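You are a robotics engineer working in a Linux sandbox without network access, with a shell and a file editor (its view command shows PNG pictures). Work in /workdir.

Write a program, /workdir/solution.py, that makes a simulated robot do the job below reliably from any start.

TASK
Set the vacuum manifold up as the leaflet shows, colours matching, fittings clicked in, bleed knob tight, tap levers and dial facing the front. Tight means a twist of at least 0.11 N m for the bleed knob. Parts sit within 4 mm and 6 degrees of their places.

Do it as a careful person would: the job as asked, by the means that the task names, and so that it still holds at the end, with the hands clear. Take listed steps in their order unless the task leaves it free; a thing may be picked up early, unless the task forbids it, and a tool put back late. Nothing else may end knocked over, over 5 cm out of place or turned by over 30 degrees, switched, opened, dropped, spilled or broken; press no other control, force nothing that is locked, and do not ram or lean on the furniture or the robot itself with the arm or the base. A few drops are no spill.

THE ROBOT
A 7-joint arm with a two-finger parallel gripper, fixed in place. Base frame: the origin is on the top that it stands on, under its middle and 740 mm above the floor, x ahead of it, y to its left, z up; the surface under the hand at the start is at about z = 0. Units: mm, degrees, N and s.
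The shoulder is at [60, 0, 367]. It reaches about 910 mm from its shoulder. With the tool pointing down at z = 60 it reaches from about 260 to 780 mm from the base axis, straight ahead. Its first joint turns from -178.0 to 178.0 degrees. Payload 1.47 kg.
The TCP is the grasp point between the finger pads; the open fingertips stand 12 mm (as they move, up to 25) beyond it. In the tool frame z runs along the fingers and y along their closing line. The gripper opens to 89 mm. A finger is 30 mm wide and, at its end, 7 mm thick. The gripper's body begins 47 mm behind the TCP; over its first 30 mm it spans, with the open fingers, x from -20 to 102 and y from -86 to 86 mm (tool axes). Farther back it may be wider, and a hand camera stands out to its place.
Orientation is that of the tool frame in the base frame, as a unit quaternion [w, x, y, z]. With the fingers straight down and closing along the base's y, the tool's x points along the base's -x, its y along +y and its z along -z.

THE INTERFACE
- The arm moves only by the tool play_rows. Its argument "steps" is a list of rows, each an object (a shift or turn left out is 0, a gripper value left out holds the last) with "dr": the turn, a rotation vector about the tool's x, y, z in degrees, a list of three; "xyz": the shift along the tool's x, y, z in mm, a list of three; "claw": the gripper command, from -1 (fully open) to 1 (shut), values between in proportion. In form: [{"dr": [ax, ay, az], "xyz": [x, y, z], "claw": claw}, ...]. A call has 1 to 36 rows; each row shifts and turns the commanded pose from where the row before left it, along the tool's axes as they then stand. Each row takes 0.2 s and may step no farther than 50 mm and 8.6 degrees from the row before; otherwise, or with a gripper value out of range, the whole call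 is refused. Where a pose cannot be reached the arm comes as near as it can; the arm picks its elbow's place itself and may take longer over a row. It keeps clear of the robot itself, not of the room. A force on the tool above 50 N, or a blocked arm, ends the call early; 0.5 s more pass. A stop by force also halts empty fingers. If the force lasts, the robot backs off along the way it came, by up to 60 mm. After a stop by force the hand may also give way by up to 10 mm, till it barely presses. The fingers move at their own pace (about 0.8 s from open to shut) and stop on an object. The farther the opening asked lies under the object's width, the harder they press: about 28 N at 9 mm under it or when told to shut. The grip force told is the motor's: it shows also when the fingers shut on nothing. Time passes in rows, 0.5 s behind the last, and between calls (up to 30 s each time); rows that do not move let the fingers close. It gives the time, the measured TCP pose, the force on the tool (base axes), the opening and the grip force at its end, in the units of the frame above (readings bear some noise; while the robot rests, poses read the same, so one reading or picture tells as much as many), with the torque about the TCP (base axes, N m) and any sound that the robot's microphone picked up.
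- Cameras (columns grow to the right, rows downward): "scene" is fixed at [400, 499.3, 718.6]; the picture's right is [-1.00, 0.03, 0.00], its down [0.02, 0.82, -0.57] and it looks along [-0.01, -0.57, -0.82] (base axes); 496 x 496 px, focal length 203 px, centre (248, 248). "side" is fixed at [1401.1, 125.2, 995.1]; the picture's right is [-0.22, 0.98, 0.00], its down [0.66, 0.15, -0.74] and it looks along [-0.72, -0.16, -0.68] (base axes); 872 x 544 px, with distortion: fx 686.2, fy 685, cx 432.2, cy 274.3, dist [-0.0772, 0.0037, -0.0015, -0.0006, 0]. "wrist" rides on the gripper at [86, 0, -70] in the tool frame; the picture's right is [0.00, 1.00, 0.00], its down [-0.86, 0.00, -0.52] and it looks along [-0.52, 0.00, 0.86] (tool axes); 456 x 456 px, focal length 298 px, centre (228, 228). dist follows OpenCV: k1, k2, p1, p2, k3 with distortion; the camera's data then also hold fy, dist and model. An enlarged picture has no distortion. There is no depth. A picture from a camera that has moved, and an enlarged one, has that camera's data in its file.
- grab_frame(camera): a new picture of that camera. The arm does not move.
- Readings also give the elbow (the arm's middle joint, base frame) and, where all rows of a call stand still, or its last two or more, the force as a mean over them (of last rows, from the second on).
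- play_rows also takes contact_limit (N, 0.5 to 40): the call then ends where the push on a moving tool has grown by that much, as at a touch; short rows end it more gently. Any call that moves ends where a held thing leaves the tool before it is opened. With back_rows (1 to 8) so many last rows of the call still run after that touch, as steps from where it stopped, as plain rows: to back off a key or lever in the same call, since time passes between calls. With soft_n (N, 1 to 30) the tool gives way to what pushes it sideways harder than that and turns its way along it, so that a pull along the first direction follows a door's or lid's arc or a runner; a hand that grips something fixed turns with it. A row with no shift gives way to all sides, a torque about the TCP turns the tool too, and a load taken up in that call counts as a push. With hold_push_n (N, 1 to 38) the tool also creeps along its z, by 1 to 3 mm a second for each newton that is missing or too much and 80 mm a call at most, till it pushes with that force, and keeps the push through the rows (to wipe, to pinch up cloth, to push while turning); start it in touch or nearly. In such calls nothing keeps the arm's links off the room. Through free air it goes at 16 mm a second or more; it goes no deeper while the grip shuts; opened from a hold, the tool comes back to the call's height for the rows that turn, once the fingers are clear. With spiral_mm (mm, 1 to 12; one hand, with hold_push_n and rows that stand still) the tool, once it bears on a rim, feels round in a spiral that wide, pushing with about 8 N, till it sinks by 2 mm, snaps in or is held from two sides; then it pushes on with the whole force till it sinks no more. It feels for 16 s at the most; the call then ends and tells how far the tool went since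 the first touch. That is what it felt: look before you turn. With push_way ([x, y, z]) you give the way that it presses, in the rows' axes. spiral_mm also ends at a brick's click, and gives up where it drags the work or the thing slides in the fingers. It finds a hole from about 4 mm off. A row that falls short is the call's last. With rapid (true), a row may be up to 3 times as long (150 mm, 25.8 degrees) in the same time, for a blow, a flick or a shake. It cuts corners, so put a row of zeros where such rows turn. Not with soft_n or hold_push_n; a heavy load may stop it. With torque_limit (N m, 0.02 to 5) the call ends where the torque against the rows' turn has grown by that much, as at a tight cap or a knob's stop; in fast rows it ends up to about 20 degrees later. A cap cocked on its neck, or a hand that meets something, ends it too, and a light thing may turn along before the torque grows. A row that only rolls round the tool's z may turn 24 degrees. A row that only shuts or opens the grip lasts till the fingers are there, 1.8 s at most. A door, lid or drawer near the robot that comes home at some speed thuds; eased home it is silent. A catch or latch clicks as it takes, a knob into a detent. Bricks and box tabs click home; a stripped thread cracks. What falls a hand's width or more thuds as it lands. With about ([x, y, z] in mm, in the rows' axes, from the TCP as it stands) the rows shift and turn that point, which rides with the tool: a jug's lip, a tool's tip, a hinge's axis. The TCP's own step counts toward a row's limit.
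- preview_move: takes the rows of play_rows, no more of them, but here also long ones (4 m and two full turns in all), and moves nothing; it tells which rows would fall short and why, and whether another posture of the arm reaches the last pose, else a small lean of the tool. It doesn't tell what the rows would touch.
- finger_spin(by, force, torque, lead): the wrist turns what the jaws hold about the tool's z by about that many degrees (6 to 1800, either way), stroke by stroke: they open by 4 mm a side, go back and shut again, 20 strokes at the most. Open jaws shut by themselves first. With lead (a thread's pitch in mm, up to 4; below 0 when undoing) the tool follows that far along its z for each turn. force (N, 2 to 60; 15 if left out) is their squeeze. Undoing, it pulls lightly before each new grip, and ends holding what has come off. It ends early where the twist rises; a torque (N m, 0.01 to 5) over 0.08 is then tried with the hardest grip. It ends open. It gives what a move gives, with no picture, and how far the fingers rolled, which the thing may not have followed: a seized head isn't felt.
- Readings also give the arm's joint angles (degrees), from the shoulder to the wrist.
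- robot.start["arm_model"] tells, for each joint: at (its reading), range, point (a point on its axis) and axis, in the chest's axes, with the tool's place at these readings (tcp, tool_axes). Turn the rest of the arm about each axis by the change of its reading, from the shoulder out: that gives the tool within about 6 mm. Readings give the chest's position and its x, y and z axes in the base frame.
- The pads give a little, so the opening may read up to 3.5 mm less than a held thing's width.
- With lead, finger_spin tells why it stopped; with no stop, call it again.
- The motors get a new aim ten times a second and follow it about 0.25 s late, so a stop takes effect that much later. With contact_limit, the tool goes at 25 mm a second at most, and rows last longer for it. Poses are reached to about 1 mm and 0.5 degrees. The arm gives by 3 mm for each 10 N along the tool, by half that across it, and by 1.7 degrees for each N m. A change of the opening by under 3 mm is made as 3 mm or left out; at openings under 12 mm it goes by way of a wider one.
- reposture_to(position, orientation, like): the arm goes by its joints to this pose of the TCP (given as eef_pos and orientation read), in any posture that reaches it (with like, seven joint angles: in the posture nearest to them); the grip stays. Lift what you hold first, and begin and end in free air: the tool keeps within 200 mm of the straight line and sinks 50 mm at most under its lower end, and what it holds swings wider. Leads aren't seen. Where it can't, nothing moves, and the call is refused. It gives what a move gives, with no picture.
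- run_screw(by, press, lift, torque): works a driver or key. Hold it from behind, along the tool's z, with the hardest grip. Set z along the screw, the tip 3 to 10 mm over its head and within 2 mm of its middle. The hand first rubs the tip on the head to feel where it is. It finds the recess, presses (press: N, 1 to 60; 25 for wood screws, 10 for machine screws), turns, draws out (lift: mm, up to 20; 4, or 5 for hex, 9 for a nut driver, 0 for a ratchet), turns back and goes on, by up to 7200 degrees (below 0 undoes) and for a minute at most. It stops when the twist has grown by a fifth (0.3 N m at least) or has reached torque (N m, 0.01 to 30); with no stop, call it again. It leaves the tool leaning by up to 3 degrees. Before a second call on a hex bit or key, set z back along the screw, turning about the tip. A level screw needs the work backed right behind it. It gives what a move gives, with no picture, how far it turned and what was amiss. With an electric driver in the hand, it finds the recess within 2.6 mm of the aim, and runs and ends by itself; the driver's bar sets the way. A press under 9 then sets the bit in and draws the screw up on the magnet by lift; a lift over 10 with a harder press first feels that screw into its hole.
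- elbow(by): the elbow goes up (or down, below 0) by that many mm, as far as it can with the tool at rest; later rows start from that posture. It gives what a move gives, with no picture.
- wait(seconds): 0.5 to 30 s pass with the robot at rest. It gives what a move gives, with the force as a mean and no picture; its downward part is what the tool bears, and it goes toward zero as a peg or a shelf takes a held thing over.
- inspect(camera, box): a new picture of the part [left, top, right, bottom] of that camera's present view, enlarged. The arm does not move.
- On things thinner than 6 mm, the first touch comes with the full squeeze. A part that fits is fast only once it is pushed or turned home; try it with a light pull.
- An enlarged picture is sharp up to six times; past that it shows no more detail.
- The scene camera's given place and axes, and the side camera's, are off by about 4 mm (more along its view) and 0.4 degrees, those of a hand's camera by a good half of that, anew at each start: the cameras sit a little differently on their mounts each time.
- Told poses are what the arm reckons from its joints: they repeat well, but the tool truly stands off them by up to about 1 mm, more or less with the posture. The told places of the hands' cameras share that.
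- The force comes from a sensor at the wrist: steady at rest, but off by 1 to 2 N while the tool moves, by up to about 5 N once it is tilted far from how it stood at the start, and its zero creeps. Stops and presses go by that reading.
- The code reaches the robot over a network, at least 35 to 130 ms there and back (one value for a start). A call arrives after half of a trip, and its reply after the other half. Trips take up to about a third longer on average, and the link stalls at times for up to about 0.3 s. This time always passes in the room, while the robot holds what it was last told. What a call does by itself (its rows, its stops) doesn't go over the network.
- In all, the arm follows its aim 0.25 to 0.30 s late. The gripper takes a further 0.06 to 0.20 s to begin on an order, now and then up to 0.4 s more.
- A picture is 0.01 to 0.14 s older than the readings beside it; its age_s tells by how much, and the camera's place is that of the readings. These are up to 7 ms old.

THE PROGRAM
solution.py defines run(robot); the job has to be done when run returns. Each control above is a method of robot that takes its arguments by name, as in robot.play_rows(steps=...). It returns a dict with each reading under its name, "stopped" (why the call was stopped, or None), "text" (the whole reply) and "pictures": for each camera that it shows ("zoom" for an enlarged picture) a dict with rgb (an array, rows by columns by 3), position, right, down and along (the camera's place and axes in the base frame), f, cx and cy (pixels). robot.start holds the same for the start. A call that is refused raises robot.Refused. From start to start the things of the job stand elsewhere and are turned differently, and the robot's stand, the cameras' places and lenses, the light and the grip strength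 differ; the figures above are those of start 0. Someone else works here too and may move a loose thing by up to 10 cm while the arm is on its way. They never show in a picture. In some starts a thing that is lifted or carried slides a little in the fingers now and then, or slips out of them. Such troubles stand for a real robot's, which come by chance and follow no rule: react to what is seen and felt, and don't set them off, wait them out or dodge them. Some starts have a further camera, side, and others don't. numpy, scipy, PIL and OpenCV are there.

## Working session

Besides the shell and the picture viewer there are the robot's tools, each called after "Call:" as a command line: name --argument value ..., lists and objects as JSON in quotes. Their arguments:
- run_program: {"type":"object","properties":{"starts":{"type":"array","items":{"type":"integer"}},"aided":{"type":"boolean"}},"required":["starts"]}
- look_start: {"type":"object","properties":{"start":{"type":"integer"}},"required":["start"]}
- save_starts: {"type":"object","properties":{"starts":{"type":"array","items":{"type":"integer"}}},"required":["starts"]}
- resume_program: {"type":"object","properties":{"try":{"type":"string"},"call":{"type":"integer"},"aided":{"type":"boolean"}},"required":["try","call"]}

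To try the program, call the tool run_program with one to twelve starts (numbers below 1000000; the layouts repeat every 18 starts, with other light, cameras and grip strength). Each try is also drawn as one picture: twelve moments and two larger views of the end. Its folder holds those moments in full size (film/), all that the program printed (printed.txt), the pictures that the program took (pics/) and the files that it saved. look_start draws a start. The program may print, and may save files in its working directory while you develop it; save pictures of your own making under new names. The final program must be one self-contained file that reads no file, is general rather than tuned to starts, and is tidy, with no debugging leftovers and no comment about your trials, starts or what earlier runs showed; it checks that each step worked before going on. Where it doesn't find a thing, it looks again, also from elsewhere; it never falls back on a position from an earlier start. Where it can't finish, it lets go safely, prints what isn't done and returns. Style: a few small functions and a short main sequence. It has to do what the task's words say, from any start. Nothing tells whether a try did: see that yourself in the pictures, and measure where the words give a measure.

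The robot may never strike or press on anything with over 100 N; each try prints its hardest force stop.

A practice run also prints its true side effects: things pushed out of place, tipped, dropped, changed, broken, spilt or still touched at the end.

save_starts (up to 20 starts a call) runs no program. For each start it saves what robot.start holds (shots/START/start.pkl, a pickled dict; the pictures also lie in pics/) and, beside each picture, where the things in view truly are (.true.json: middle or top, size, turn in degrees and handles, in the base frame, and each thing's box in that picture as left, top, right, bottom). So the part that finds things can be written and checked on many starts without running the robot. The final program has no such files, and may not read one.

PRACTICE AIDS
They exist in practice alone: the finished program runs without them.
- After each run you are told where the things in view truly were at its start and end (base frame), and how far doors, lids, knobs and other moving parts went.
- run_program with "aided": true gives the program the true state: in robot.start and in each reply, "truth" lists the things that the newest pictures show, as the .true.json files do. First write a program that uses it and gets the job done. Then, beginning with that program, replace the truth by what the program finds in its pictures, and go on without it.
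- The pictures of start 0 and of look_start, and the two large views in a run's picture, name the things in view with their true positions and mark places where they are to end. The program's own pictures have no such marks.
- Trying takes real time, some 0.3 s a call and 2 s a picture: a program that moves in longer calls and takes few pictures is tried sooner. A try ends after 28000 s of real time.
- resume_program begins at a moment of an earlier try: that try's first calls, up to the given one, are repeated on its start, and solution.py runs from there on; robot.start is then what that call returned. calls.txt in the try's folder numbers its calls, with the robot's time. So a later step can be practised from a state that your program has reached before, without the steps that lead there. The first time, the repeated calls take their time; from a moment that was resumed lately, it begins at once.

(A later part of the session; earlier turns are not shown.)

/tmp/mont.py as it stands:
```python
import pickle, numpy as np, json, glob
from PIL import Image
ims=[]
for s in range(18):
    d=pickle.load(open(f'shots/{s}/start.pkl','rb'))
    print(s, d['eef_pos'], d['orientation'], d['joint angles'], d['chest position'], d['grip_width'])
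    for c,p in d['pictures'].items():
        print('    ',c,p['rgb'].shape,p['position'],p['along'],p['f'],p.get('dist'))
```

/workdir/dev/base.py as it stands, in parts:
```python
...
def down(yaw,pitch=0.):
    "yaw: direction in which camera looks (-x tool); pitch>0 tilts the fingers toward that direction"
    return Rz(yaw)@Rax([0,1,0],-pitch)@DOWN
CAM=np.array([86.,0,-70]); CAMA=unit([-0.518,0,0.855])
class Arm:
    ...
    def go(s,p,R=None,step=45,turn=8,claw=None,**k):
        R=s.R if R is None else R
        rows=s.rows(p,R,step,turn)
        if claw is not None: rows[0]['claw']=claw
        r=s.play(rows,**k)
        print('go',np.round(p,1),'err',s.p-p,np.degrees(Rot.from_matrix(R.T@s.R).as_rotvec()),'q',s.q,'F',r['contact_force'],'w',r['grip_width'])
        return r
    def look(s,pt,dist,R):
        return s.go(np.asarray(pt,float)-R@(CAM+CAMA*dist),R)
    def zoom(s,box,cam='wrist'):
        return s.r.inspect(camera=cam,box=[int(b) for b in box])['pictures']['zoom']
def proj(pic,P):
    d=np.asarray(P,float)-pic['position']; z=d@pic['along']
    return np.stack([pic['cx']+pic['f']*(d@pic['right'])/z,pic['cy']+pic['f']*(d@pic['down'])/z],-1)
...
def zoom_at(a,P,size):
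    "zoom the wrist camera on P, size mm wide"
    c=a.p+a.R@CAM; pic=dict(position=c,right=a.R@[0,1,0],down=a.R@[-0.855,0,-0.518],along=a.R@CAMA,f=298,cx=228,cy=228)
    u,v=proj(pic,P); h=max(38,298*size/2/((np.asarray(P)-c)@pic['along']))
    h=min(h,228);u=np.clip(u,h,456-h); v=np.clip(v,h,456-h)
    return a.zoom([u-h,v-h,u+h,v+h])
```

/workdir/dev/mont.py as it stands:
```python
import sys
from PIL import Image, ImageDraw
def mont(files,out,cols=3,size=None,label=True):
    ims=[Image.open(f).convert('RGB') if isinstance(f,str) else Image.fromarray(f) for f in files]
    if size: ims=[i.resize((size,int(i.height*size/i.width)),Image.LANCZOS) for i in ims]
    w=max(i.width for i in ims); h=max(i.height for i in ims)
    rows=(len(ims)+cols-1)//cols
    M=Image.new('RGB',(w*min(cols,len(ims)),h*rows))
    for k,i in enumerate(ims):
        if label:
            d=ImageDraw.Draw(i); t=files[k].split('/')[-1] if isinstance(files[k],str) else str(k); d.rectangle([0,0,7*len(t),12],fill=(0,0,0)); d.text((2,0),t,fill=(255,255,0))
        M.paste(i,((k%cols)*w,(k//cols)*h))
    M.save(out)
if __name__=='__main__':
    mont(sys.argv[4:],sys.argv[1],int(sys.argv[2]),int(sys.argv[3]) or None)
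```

```bash
cd /workdir; head -26 runs/005_start0/printed.txt; f=(runs/005_start0/pics/0[1-9]*.png); echo ${f[@]}; python3 - <<'E'
import sys,glob
sys.path.insert(0,'dev')
from mont import mont
from PIL import Image
import numpy as np
z=sorted(glob.glob('runs/005_start0/pics/*zoom.png')); w=sorted(glob.glob('runs/005_start0/pics/0[1-9]*wrist.png'))
ims=[np.array(Image.open(f).convert('RGB'))[:,164:708] for f in z]
mont(ims+[w[2]],'/tmp/m.png',3)
E
```

```text
[453.7, 91.8, 272.2] [0.0, 0.0, 1.0, 0.001]
[453.7, 91.8, 272.2] [0.0, 0.0, 1.0, 0.001]
[453.7, 91.8, 272.2] [0.0, 0.0, 1.0, 0.001]
[453.7, 91.8, 272.2] [0.0, 0.0, 1.0, 0.001]
0.3 [0. 0. 0.] [0.0, 0.0, 1.0, 0.001] 4.3
0.3 [0. 0. 0.] [0.0, 0.0, 1.0, 0.001] 5.2
0.3 [-1.1 -0.1 -0.2] [0.0, 0.0, 1.0, 0.001] 6.0
-0.3 [0.1 0.  0.1] [0.0, 0.0, 1.0, 0.001] 6.9
-0.3 [ 1.  -0.1  0. ] [0.0, 0.0, 1.0, 0.001] 7.7
1 [-0.9  0.2  0.1] [0.0, 0.0, 1.0, 0.001] 8.6
1 [-1.4 -0.1 -0.1] [0.001, 0.0, 1.0, 0.001] 9.5
-1 [ 0.9  0.1 -0.2] [0.0, 0.0, 1.0, 0.001] 10.3
-1 [ 1.3 -0.4  0. ] [0.0, 0.0, 1.0, 0.001] 11.2
5 [-4.7  0.   0.1] [0.001, -0.001, 1.0, 0.001] 12.1
-5 [ 4.3  0.2 -0.1] [0.0, 0.0, 1.0, 0.0] 12.9
5 [-4.9  0.1  0.3] [0.001, 0.0, 1.0, 0.001] 13.8
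-5 [ 4.7 -0.2 -0.4] [0.0, 0.0, 1.0, 0.0] 14.7
20 [-19.3   0.1   0.4] [0.001, 0.0, 1.0, 0.001] 15.5
0 [ 0.3 -0.1  0.1] [0.001, 0.0, 1.0, 0.001] 16.4
-20 [19.8 -0.5  0.6] [-0.001, 0.0, 1.0, 0.0] 17.2
0 [-0.4  0.3 -0.1] [0.0, 0.0, 1.0, 0.001] 18.1
20 [-19.6   0.8  -0.4] [0.002, 0.0, 1.0, 0.001] 19.0
0 [-0.2 -1.  -0.1] [0.0, 0.0, 1.0, 0.001] 19.8
-20 [19.9  0.8  0.6] [0.0, -0.001, 1.0, 0.0] 20.7
0 [-0.2 -0.1 -0.4] [0.0, 0.0, 1.0, 0.001] 21.6
time 9.561340570449829
runs/005_start0/pics/033_zoom.png runs/005_start0/pics/034_wrist.png runs/005_start0/pics/038_zoom.png runs/005_start0/pics/039_wrist.png runs/005_start0/pics/042_zoom.png runs/005_start0/pics/043_wrist.png runs/005_start0/pics/048_zoom.png runs/005_start0/pics/049_wrist.png runs/005_start0/pics/053_zoom.png
```

View /tmp/m.png

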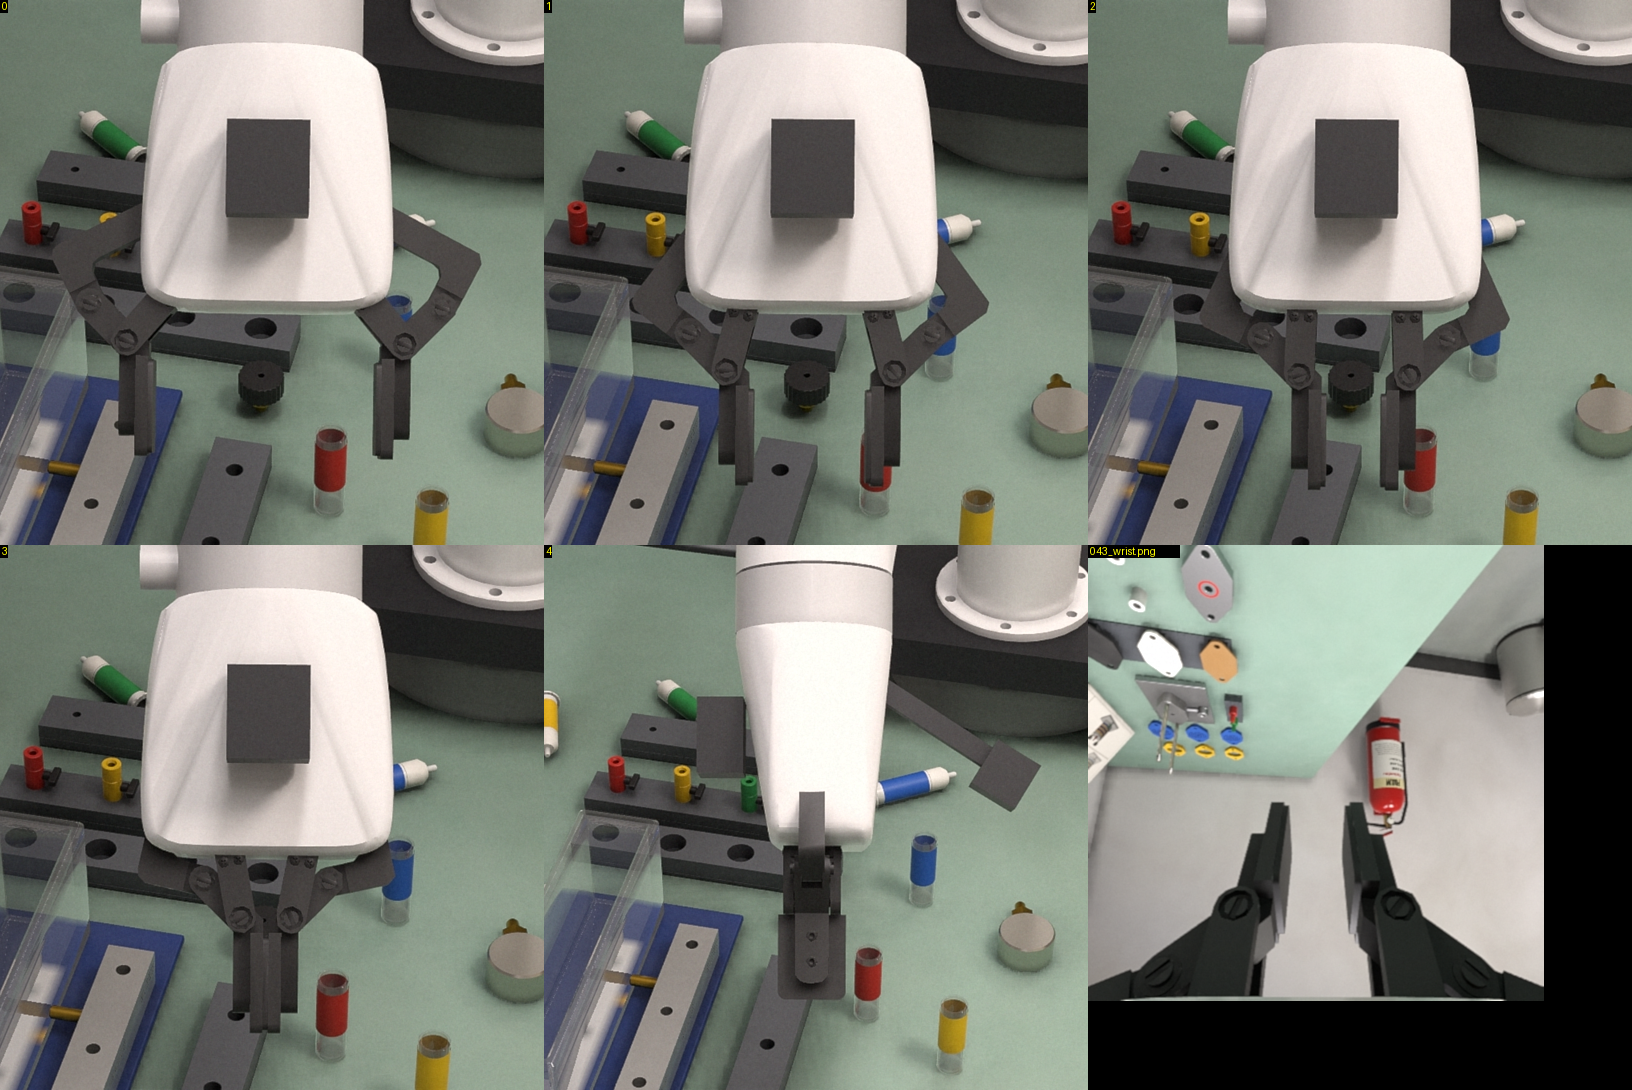

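```bash
cd /workdir
cat dev/base.py > solution.py; cat >> solution.py <<'E'
def run(robot):
    a=Arm(robot)
    r=a.go([453,0,300],down(-90,0))
    B=np.array([473,-165,28.])
    for yaw,pitch,d in [(-90,-30,260),(-90,-30,400),(0,-30,260),(0,0,300),(-90,0,300),(-150,-10,300),(-45,-15,260)]:
        a.look(B,d,down(yaw,pitch)); zoom_at(a,B,280); zoom_at(a,B,170)
    for P,s,yaw,pitch,d in [([470,-200,45],300,-90,40,330),([400,-200,45],140,-90,40,300),([441,-41,30],80,-90,40,300),([360,-100,20],60,-100,45,300),([263,-111,30],60,-170,30,280)]:
        a.go(a.p*[1,1,0]+[0,0,250]);  R=down(yaw,pitch); p=np.array(P)-R@(CAM+CAMA*d); print(p)
        if p[2]<90: p[2]=90
        a.go(p*[1,1,0]+[0,0,250],R); a.go(p); zoom_at(a,P,s)
    a.go([450,0,280],down(-30,0))
    for P,s,yaw,pitch,d in [([678,-222,20],280,0,20,330),([678,-130,20],100,0,20,300),([678,-130,20],100,-90,35,300),([770,-81,30],280,0,35,330),([775,10,30],100,0,35,250),([775,10,30],100,-60,35,250)]:
        a.go(a.p*[1,1,0]+[0,0,250]);  R=down(yaw,pitch); p=np.array(P)-R@(CAM+CAMA*d); print(p)
        if p[2]<100: p[2]=100
        a.go(p*[1,1,0]+[0,0,250],R); a.go(p); zoom_at(a,P,s)
E
```

```text
(no output)
```

Call:
run_program --starts '[0]'

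```text
start 0: the program ran to its end; ended at 82 s after 67 calls; force stops 0; side effects: none; picture: runs/006_start0/film.png
truly, at the start (base frame, mm): vial carrier middle [770.0, -81.0, 38.0], turned -94.0 degrees; manifold lid middle [678.0, -222.0, 22.0], turned -88.0 degrees; red vial middle [441.0, -41.0, 30.0], turned -175.0 degrees; yellow vial middle [477.0, 23.0, 30.0], turned -148.0 degrees; green vial middle [98.0, -160.0, 30.0], turned 165.0 degrees; blue vial middle [317.0, -25.0, 30.0], turned -172.0 degrees; red tap middle [263.0, -267.0, 28.0], turned 180.0 degrees; red cartridge middle [378.0, -349.0, 9.0], turned 39.0 degrees; yellow tap middle [263.0, -215.0, 28.0], turned 180.0 degrees; yellow cartridge middle [191.0, -353.0, 9.0], turned 19.0 degrees; green tap middle [263.0, -163.0, 28.0], turned 180.0 degrees; green cartridge middle [134.0, -255.0, 9.0], turned -128.0 degrees; blue tap middle [264.0, -111.0, 28.0], turned 180.0 degrees; blue cartridge middle [197.0, -53.0, 9.0], turned 124.0 degrees; brass hose nipple middle [481.0, -308.0, 8.0], turned 115.0 degrees; small dial gauge middle [347.0, 54.0, 11.0], turned 104.0 degrees
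truly, at the end (base frame, mm): vial carrier middle [770.0, -81.0, 38.0], turned -94.0 degrees; manifold lid middle [678.0, -222.0, 22.0], turned -88.0 degrees; red vial middle [441.0, -41.0, 30.0], turned -175.0 degrees; yellow vial middle [477.0, 23.0, 30.0], turned -148.0 degrees; green vial middle [98.0, -160.0, 30.0], turned 165.0 degrees; blue vial middle [317.0, -25.0, 30.0], turned -172.0 degrees; red tap middle [263.0, -267.0, 28.0], turned 180.0 degrees; red cartridge middle [378.0, -349.0, 9.0], turned 39.0 degrees; yellow tap middle [263.0, -215.0, 28.0], turned 180.0 degrees; yellow cartridge middle [191.0, -353.0, 9.0], turned 19.0 degrees; green tap middle [263.0, -163.0, 28.0], turned 180.0 degrees; green cartridge middle [134.0, -255.0, 9.0], turned -128.0 degrees; blue tap middle [264.0, -111.0, 28.0], turned 180.0 degrees; blue cartridge middle [197.0, -53.0, 9.0], turned 124.0 degrees; brass hose nipple middle [481.0, -308.0, 8.0], turned 115.0 degrees; small dial gauge middle [347.0, 54.0, 11.0], turned 104.0 degrees
q [  70.8  -48.1  -92.2  126.7  -59.3   45.5 -168.8] F [0.5, 0.0, 0.0] w 88.8
go [ 525.5 -222.   190.4] err [-0.14  0.5   0.73] [ 0.15 -0.    0.21] q [  76.4  -49.4 -102.6  128.1  -67.3   38.6 -164.3] F [-0.3, -0.3, 0.2] w 88.8
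go [ 525.4 -221.5  250. ] err [-0.9  0.  -0.2] [ 0.11 -0.   -0.02] q [  70.3  -47.7  -91.9  127.3  -59.4   45.2 -168.4] F [-0.2, -0.3, -0.1] w 88.8
[ 548.92 -130.    171.58]
go [ 548.9 -130.   250. ] err [ 0.38 -0.5   0.3 ] [-0.04 -0.17 -0.23] q [  79.   -42.8  -91.1  130.3  -60.3   42.2 -156. ] F [0.1, -0.3, 0.2] w 88.8
go [ 548.9 -130.   171.6] err [-0.32  0.5  -0.08] [-0.13 -0.   -0.09] q [  89.3  -44.6 -107.5  131.   -72.7   33.1 -148.3] F [0.0, -0.2, 0.1] w 88.8
go [ 548.6 -129.5  250. ] err [-0.1 -0.5 -0.4] [0. 0. 0.] q [  78.8  -42.5  -91.2  130.6  -60.    41.7 -156.2] F [-0.3, -0.4, 0.1] w 88.8
[678.    33.91 133.01]
go [678.   33.9 250. ] err [ 1.1  -0.51  0.9 ] [0.2  0.28 0.11] q [ 166.2  -50.  -132.4   73.3  -64.5   93.   -51.7] F [-0.9, 0.0, 0.3] w 88.8
go [678.   33.9 133. ] err [-0.3  -0.31  0.39] [-0.23 -0.08  0.07] q [ 165.6  -60.6 -133.5   76.5  -72.2   86.   -43.7] F [-0.8, -0.1, -0.3] w 88.8
go [677.7  33.6 250. ] err [ 0.8  0.3 -1.4] [0. 0. 0.] q [ 163.9  -52.1 -127.5   73.7  -68.2   95.1  -50.3] F [-1.1, 0.1, 0.3] w 88.8
[578.64 -81.   155.11]
go [578.6 -81.  250. ] err [0.06 1.3  1.7 ] [ 0.15  0.2  -0.29] q [  85.   -33.7  -99.1  134.9  -79.6   19.  -133.3] F [0.1, -0.2, 0.3] w 88.8
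go [578.6 -81.  155.1] err [ 0.16 -0.4  -1.01] [0.03 0.   0.11] q [ 100.5  -44.6 -117.8  129.9 -111.2   19.9 -109.9] F [0.0, -0.4, 0.3] w 88.8
go [578.8 -81.4 250. ] err [-0.6 -1.1  0.5] [0.14 0.   0.08] q [  85.7  -31.  -100.8  135.1  -77.2   16.5 -134.3] F [-0.3, -0.1, 0.5] w 88.8
[656.84  10.   122.84]
go [656.8  10.  250. ] err [ 0.56 -0.1   0.7 ] [-0.44 -0.06  0.14] q [ 114.8  -37.5 -111.7  120.1  -81.5   26.5 -122.1] F [-0.3, 0.0, 0.6] w 88.8
go [656.8  10.  122.8] err [-0.24 -0.7  -1.44] [0. 0. 0.] q [ 126.7  -51.7 -127.   115.1 -111.3   25.4 -100.5] F [-0.2, -0.5, 0.9] w 88.8
go [656.6   9.3 250. ] err [-1.2  0.7  1.6] [0.   0.03 0.  ] q [ 115.   -36.2 -112.4  120.6  -80.3   25.6 -122.5] F [0.1, -0.2, 0.5] w 88.8
[715.92 112.33 122.84]
go [715.9 112.3 250. ] err [ 1.28  0.07 -0.6 ] [-0.16  0.02  0.06] q [ 167.6  -50.2 -128.7   78.6  -74.4   80.2  -68.5] F [-1.1, -0.2, 0.5] w 88.8
go [715.9 112.3 122.8] err [ 0.08 -0.23  0.76] [ 0.32 -0.28  0.23] q [ 169.   -61.7 -132.7   79.6  -83.8   74.1  -59.7] F [-0.5, -0.3, 0.4] w 88.8
```

```bash
cd /workdir; f=(runs/006_start0/pics/*zoom.png); echo ${#f[@]}; python3 dev/mont.py /tmp/m.png 4 400 ${f[@]:0:2} ${f[@]:4:1} ${f[@]:6:1} ${f[@]:8:1} ${f[@]:14}
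```

```text
25
```

View /tmp/m.png

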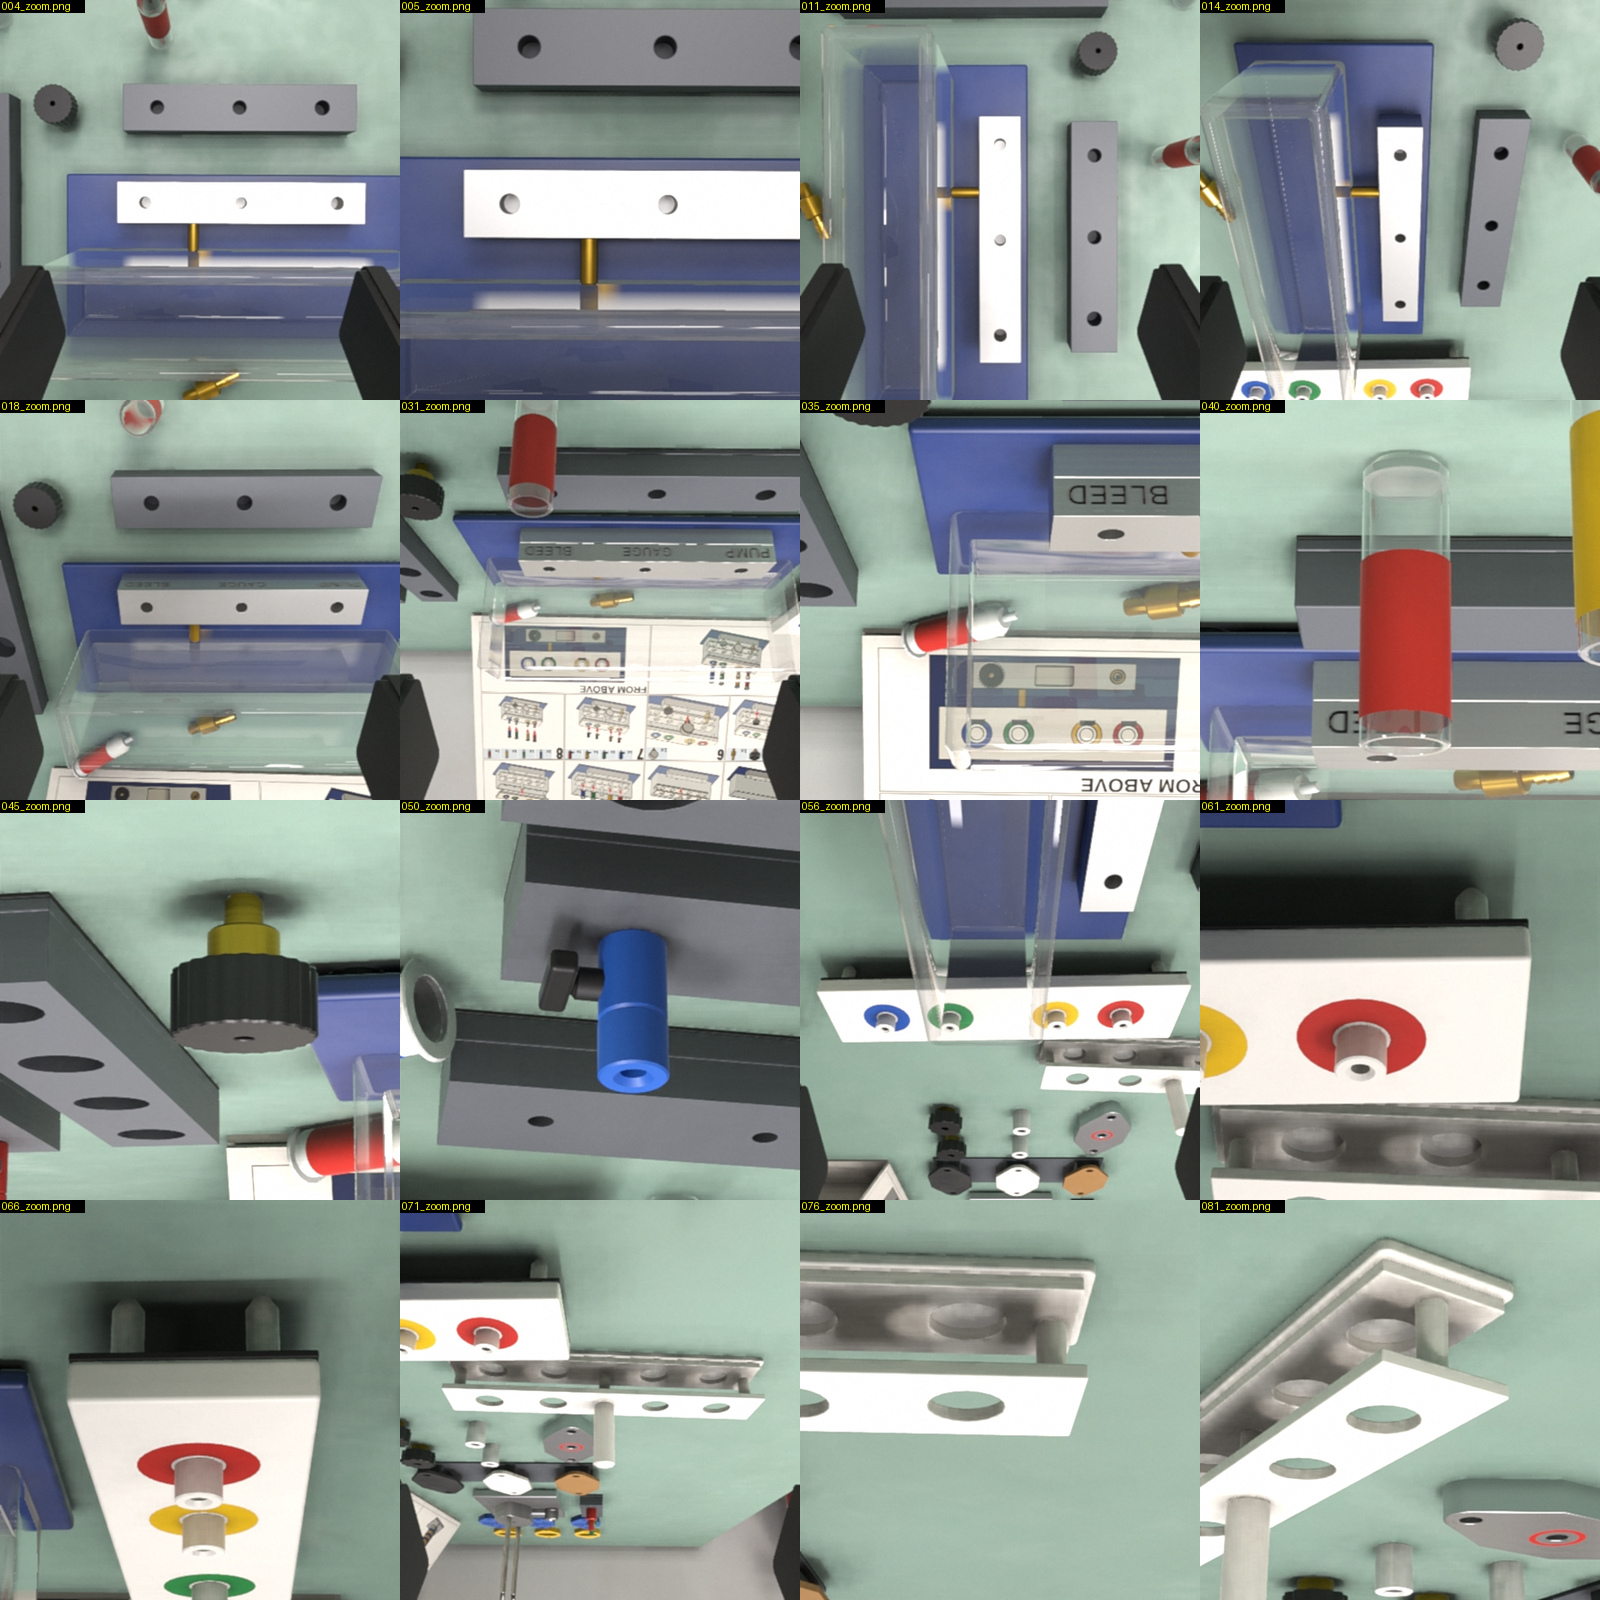

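```bash
cd /workdir; cat > dev/off.py <<'E'
import json,glob,sys,numpy as np,cv2
from PIL import Image
from scipy.spatial.transform import Rotation as Rot
np.set_printoptions(precision=2, suppress=True, linewidth=160)
def load(f,cal=None):
    d=json.load(open(f.replace('.png','.json'))); d['rgb']=np.array(Image.open(f).convert('RGB'))
    for k in('position','right','down','along'): d[k]=np.array(d[k])
    return fix(d,cal) if cal is not None else d
def fix(d,cal):
    d=dict(d); R=np.stack([d['right'],d['down'],d['along']],1)
    d['position']=d['position']+R@cal[:3]; R=R@Rot.from_rotvec(np.radians(cal[3:6])).as_matrix()
    d['right'],d['down'],d['along']=R.T; return d
def proj(pic,P):
    d=np.asarray(P,float)-pic['position']; z=d@pic['along']
    return np.stack([pic['cx']-.5+pic['f']*(d@pic['right'])/z,pic['cy']-.5+pic['f']*(d@pic['down'])/z],-1)
def ray(pic,uv):
    uv=np.asarray(uv,float)
    return pic['along']+((uv[...,:1]-pic['cx']+.5)*pic['right']+(uv[...,1:]-pic['cy']+.5)*pic['down'])/pic['f']
def onz(pic,uv,z):
    d=ray(pic,uv); return pic['position']+d*((z-pic['position'][2])/d[...,2:])
def tri(obs):
    A=np.zeros((3,3));b=np.zeros(3)
    for p,uv in obs:
        d=ray(p,uv);d/=np.linalg.norm(d);M=np.eye(3)-np.outer(d,d);A+=M;b+=M@p['position']
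    return np.linalg.solve(A,b)
def rect(pic,o,ex,ey,xr,yr,k=8,grid=5):
    "picture on the plane through o with axes ex (right), ey (up); ticks in mm"
    xs=np.arange(xr[0],xr[1],1/k);ys=np.arange(yr[1],yr[0],-1/k)
    P=np.asarray(o,float)+xs[None,:,None]*np.asarray(ex,float)+ys[:,None,None]*np.asarray(ey,float)
    uv=proj(pic,P).astype(np.float32); im=cv2.remap(pic['rgb'],uv[...,0],uv[...,1],cv2.INTER_CUBIC); ov=im.copy()
    for x in range(int(np.ceil(xr[0]/grid))*grid,int(xr[1])+1,grid):
        u=int(round((x-xr[0])*k)); cv2.line(ov,(u,0),(u,im.shape[0]),(255,0,255),1)
    for y in range(int(np.ceil(yr[0]/grid))*grid,int(yr[1])+1,grid):
        v=int(round((yr[1]-y)*k)); cv2.line(ov,(0,v),(im.shape[1],v),(255,0,255),1)
    im=cv2.addWeighted(im,.65,ov,.35,0)
    for x in range(int(np.ceil(xr[0]/grid/2))*grid*2,int(xr[1])+1,2*grid): cv2.putText(im,str(x),(int((x-xr[0])*k)+2,im.shape[0]-4),0,.4,(255,0,255),1)
    for y in range(int(np.ceil(yr[0]/grid/2))*grid*2,int(yr[1])+1,2*grid): cv2.putText(im,str(y),(2,int((yr[1]-y)*k)-2),0,.4,(255,0,255),1)
    return im
E
cat > /tmp/cal.py <<'E'
import sys; sys.path.insert(0,'dev')
from off import *
from scipy.optimize import least_squares
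from scipy.ndimage import map_coordinates as mc
fs=sorted(glob.glob('runs/006_start0/pics/*zoom.png'))[:14]
pics=[load(f) for f in fs]
def rectpts(L,W,z,cy=0):
    t=np.linspace(-.45,.45,14);out=[];n=[]
    for s in(-1,1):
        out+=[[a*L,cy+s*W/2,z] for a in t]; n+=[[0,s,0]]*14
        out+=[[s*L/2,cy+a*W,z] for a in t]; n+=[[s,0,0]]*14
    return np.array(out),np.array(n,float)
def circ(c,r):
    a=np.linspace(0,2*np.pi,20,endpoint=False); n=np.stack([np.cos(a),np.sin(a),0*a],1); return np.array(c)+r*n,-n
def model(x):
    L,W,z,pitch,r=x[9:14]
    a,n=rectpts(L,W,z)
    for c in(-pitch,0,pitch):
        b,m=circ([c,0,z],r); a=np.r_[a,b]; n=np.r_[n,m]
    R=Rot.from_euler('z',x[8],degrees=True).as_matrix()
    return a@R.T+[x[6],x[7],0],n@R.T
p=pics[0]; print(onz(p,np.array([[145,202],[241,203],[337,203],[118,182],[365,224]])*1.14,28))
x=np.r_[np.zeros(6),480.5,-163,0,160,28,28,62,4]
c=onz(p,np.array([241,203])*1.14,28); x[6:8]=c[:2]
for it,rng in enumerate([4,4,3,2,1.5,1,.8,.8]):
    obs=[]
    P,N=model(x)
    for p in pics:
        q=fix(p,x[:6]); g=q['rgb'].astype(float)[...,0]
        uv=proj(q,P); n=proj(q,P+N*.1)-uv; sc=np.linalg.norm(n,axis=1)*10; n/=np.linalg.norm(n,axis=1)[:,None]
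        t=np.linspace(-1,1,81)[None]*(rng*sc+1)[:,None]; S=uv[:,None]+t[...,None]*n[:,None]
        pr=mc(g,[S[...,1]-.7*n[:,1:],S[...,0]-.7*n[:,:1]],order=3)-mc(g,[S[...,1]+.7*n[:,1:],S[...,0]+.7*n[:,:1]],order=3)
        k=pr.argmax(1); ok=(pr.max(1)>25)&(uv.min(1)>15)&(uv.max(1)<440)
        obs.append((S[np.arange(len(k)),k],n,ok))
    def res(x):
        P,N=model(x);o=[]
        for p,(e,n,ok) in zip(pics,obs):
            o.append((((proj(fix(p,x[:6]),P)-e)*n).sum(1))[ok]/p['f']*280)
        return np.concatenate(o)
    r=least_squares(res,x,loss='cauchy',f_scale=.3+rng/8); x=r.x; print(x,np.median(abs(r.fun)))
np.save('/tmp/cal0.npy',x)
E
python3 /tmp/cal.py
```

```text
[[ 434.77 -166.63   28.  ]
 [ 501.96 -167.06   28.  ]
 [ 569.08 -166.8    28.  ]
 [ 415.89 -152.72   28.  ]
 [ 588.87 -181.43   28.  ]]
[  -0.46    1.27   -2.34    0.28   -0.1    -0.92  500.47 -166.13    0.81  170.82   28.57   33.89   65.92    3.69] 0.21121248456407776
[  -0.45    1.21   -1.61    0.29   -0.09   -0.48  500.43 -166.21    0.41  170.61   28.5    33.75   66.07    4.15] 0.11957869929977988
[  -0.45    1.18   -1.8     0.28   -0.09   -0.61  500.45 -166.15    0.53  170.73   28.51   33.75   66.1     4.17] 0.10234411952458275
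[  -0.43    1.18   -1.8     0.28   -0.09   -0.57  500.45 -166.16    0.5   170.73   28.51   33.75   66.1     4.16] 0.11986537319734636
[  -0.43    1.18   -1.87    0.28   -0.09   -0.57  500.46 -166.16    0.5   170.78   28.51   33.75   66.12    4.16] 0.11309097166127849
[  -0.43    1.18   -1.87    0.28   -0.09   -0.57  500.46 -166.16    0.5   170.77   28.51   33.76   66.12    4.16] 0.11339282421205843
[  -0.43    1.18   -1.9     0.28   -0.09   -0.57  500.46 -166.16    0.49  170.79   28.51   33.77   66.13    4.16] 0.11366616307481175
[  -0.43    1.17   -1.9     0.28   -0.09   -0.57  500.46 -166.16    0.5   170.79   28.51   33.77   66.13    4.16] 0.11420532861355845
```

```bash
cd /workdir; cat > /tmp/b.py <<'E'
import sys; sys.path.insert(0,'dev')
from off import *; from mont import mont
cal=np.load('/tmp/cal0.npy')[:6]
L=lambda r,n:load(f'runs/{r}_start0/pics/{n:03d}_zoom.png',cal)
def side(p,c,xr,yr,k):
    d=np.array(c+[0.])-p['position'];d[2]=0;d/=np.linalg.norm(d); return rect(p,c+[0],np.cross(d,[0,0,1]),[0,0,1],xr,yr,k)
def top(p,c,yaw,xr,yr,k):
    a=np.radians(yaw); return rect(p,c,[np.cos(a),np.sin(a),0],[-np.sin(a),np.cos(a),0],xr,yr,k)
kn=tri([(L('006',45),np.array([244,238])*1.14),(L('004',38),np.array([249,200])*1.14),(L('006',4),np.array([52,103])*1.14)]);print('knob top',kn)
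tp=tri([(L('006',50),np.array([233,273])*1.14),(L('004',24),np.array([204,81])*1.14)]);print('tap top',tp)
pt=tri([(L('006',61),np.array([160,268])*1.14),(L('006',66),np.array([199,299])*1.14),(L('004',19),np.array([200.5,80])*1.14)]);print('port top',pt)
ims=[side(L('006',40),[441,-41],(-20,20),(-8,68),7),side(L('006',45),list(kn[:2]),(-22,22),(-8,45),10),side(L('006',50),list(tp[:2]),(-20,20),(10,55),11),side(L('006',66),list(pt[:2]),(-35,35),(-8,50),8)]
Image.fromarray(np.concatenate([np.pad(i,((0,540-i.shape[0]),(0,4),(0,0))) for i in ims],1)).save('/tmp/m.png')
ims=[top(L('004',29),[481,-308,8],25,(-27,27),(-12,12),14),top(L('004',31),[378,-349,8.5],-51,(-40,40),(-13,13),11),top(L('004',26),[347,54,11],14,(-35,35),(-24,24),10),top(L('004',33),[263,-215,30],0,(-12,12),(-12,20),14)]
mont(ims,'/tmp/m2.png',2)
E
python3 /tmp/b.py
```

```text
knob top [367.87 -98.03  27.54]
tap top [ 263.58 -115.64   43.53]
port top [ 676.34 -141.36   41.82]
```

View /tmp/m.png

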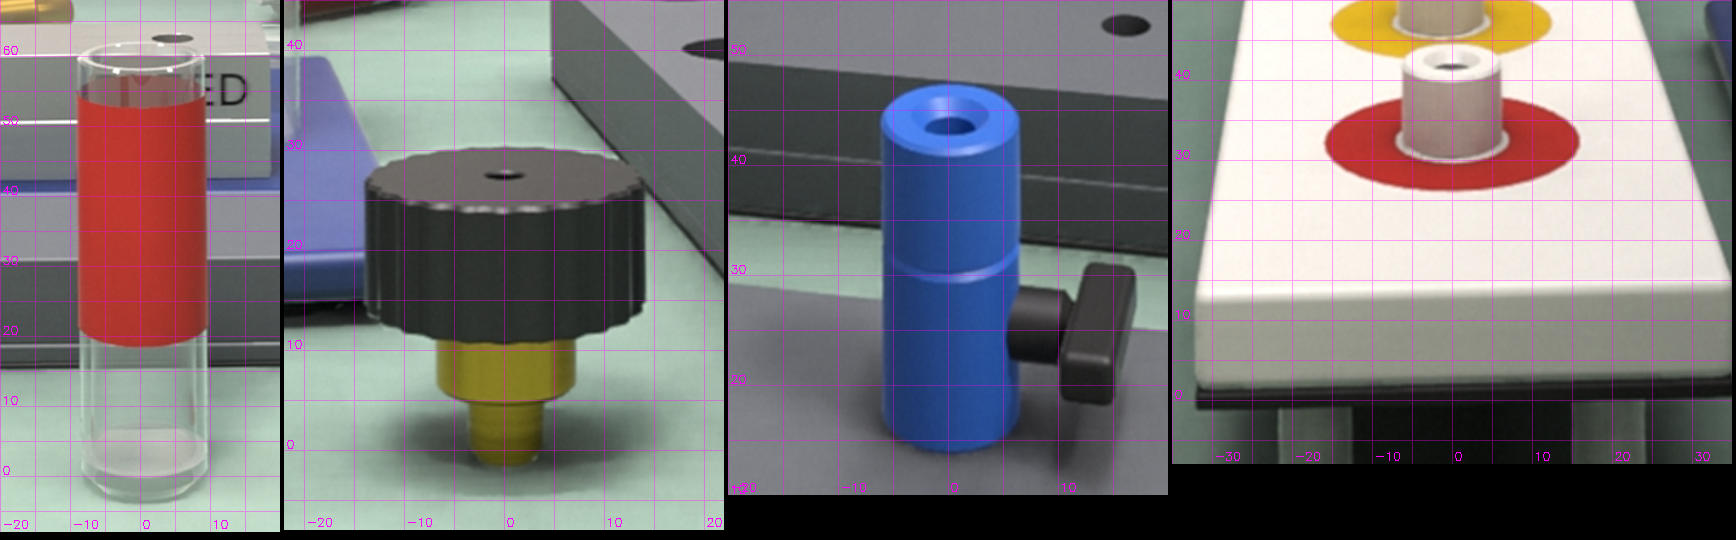

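View /tmp/m2.png

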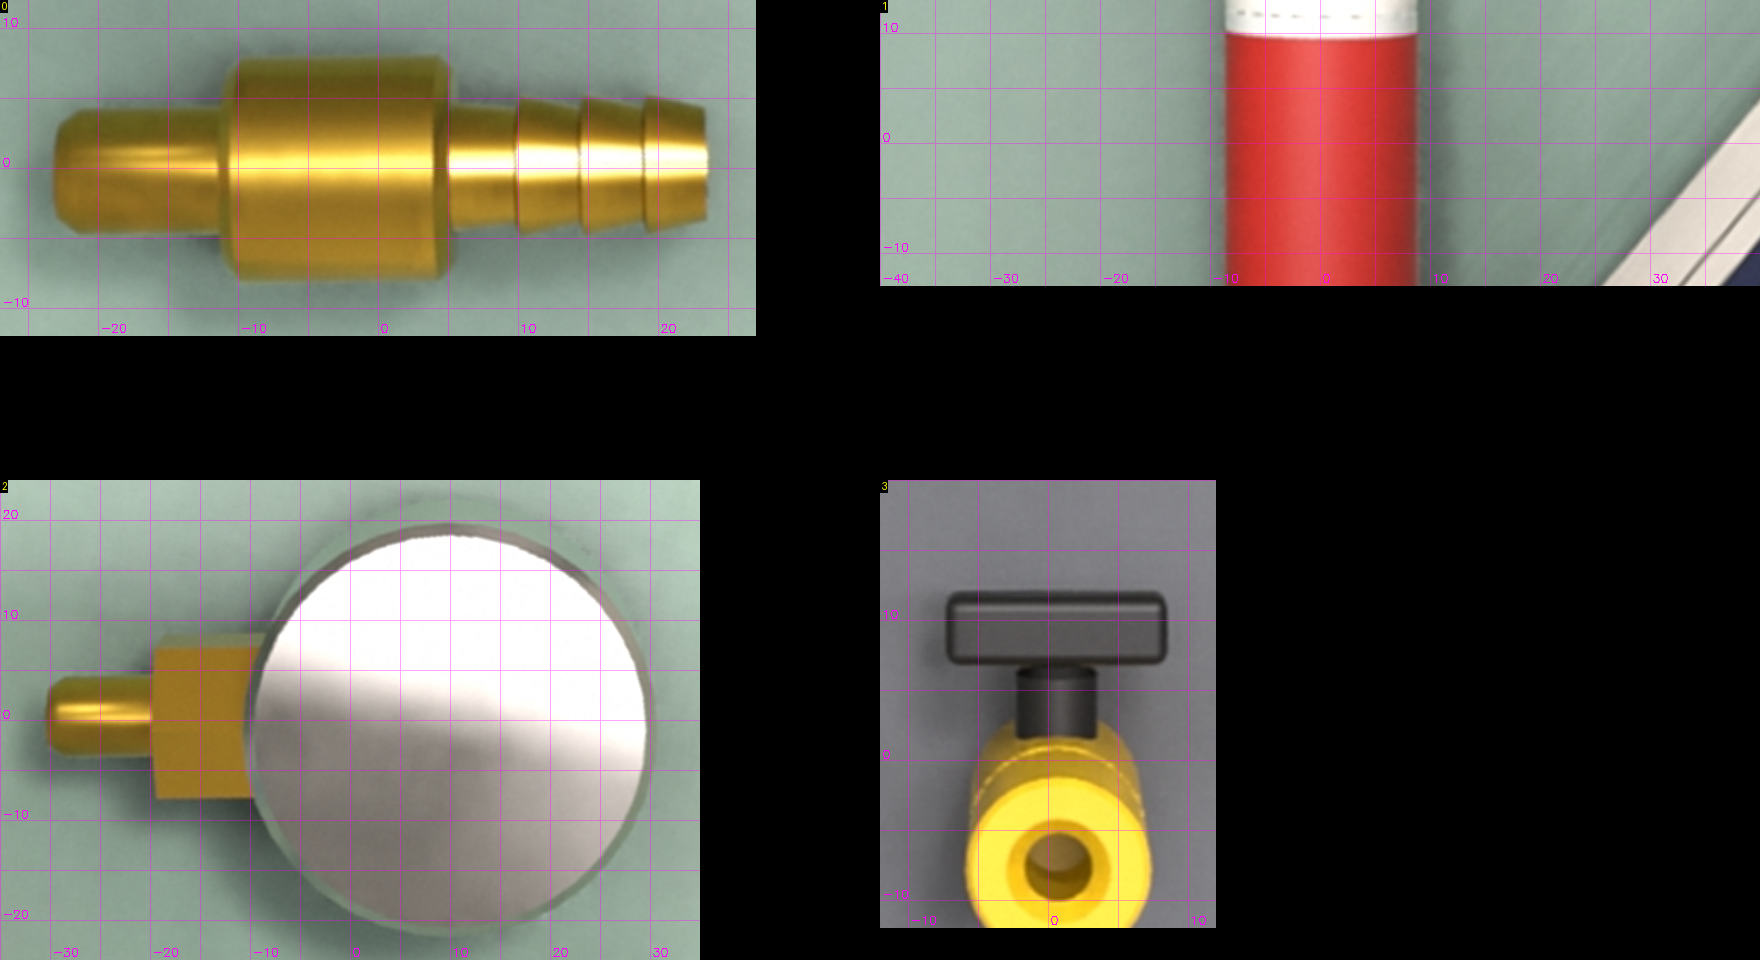

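```bash
cd /workdir
cat > /tmp/b.py <<'E'
import sys; sys.path.insert(0,'dev')
from off import *; from mont import mont
cal=np.load('/tmp/cal0.npy')[:6]
L=lambda r,n:load(f'runs/{r}_start0/pics/{n:03d}_zoom.png',cal)
def top(p,c,yaw,xr,yr,k,g=5):
    a=np.radians(yaw); return rect(p,c,[np.cos(a),np.sin(a),0],[-np.sin(a),np.cos(a),0],xr,yr,k,g)
ims=[top(L('004',31),[378,-349,9],39,(-40,40),(-13,13),14),top(L('004',19),[678,-222,33],-88,(-125,125),(-32,32),5),top(L('004',21),[770,-81,40],-94,(-125,125),(-26,26),5),
 top(L('006',11),[500.46,-166.16,8],180.5,(-140,140),(-30,110),4.5)]
W=max(i.shape[1] for i in ims)
Image.fromarray(np.concatenate([np.pad(i,((0,4),(0,W-i.shape[1]),(0,0))) for i in ims],0)).save('/tmp/m.png')
def front(p,c,yaw,xr,yr,k,g=5):
    a=np.radians(yaw); return rect(p,c,[np.cos(a),np.sin(a),0],[0,0,1],xr,yr,k,g)
ims=[front(L('006',35),[500.46,-166.16-34,0],180.5,(50,140),(-10,110),5),front(L('006',76),[770-18.5,-81,0],-94,(-120,-50),(-5,50),9),front(L('006',61),[678-29,-222,0],-88,(-125,-55),(-8,45),9)]
H=max(i.shape[0] for i in ims)
Image.fromarray(np.concatenate([np.pad(i,((0,H-i.shape[0]),(0,4),(0,0))) for i in ims],1)).save('/tmp/m2.png')
E
python3 /tmp/b.py
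```

```text
(no output)
```

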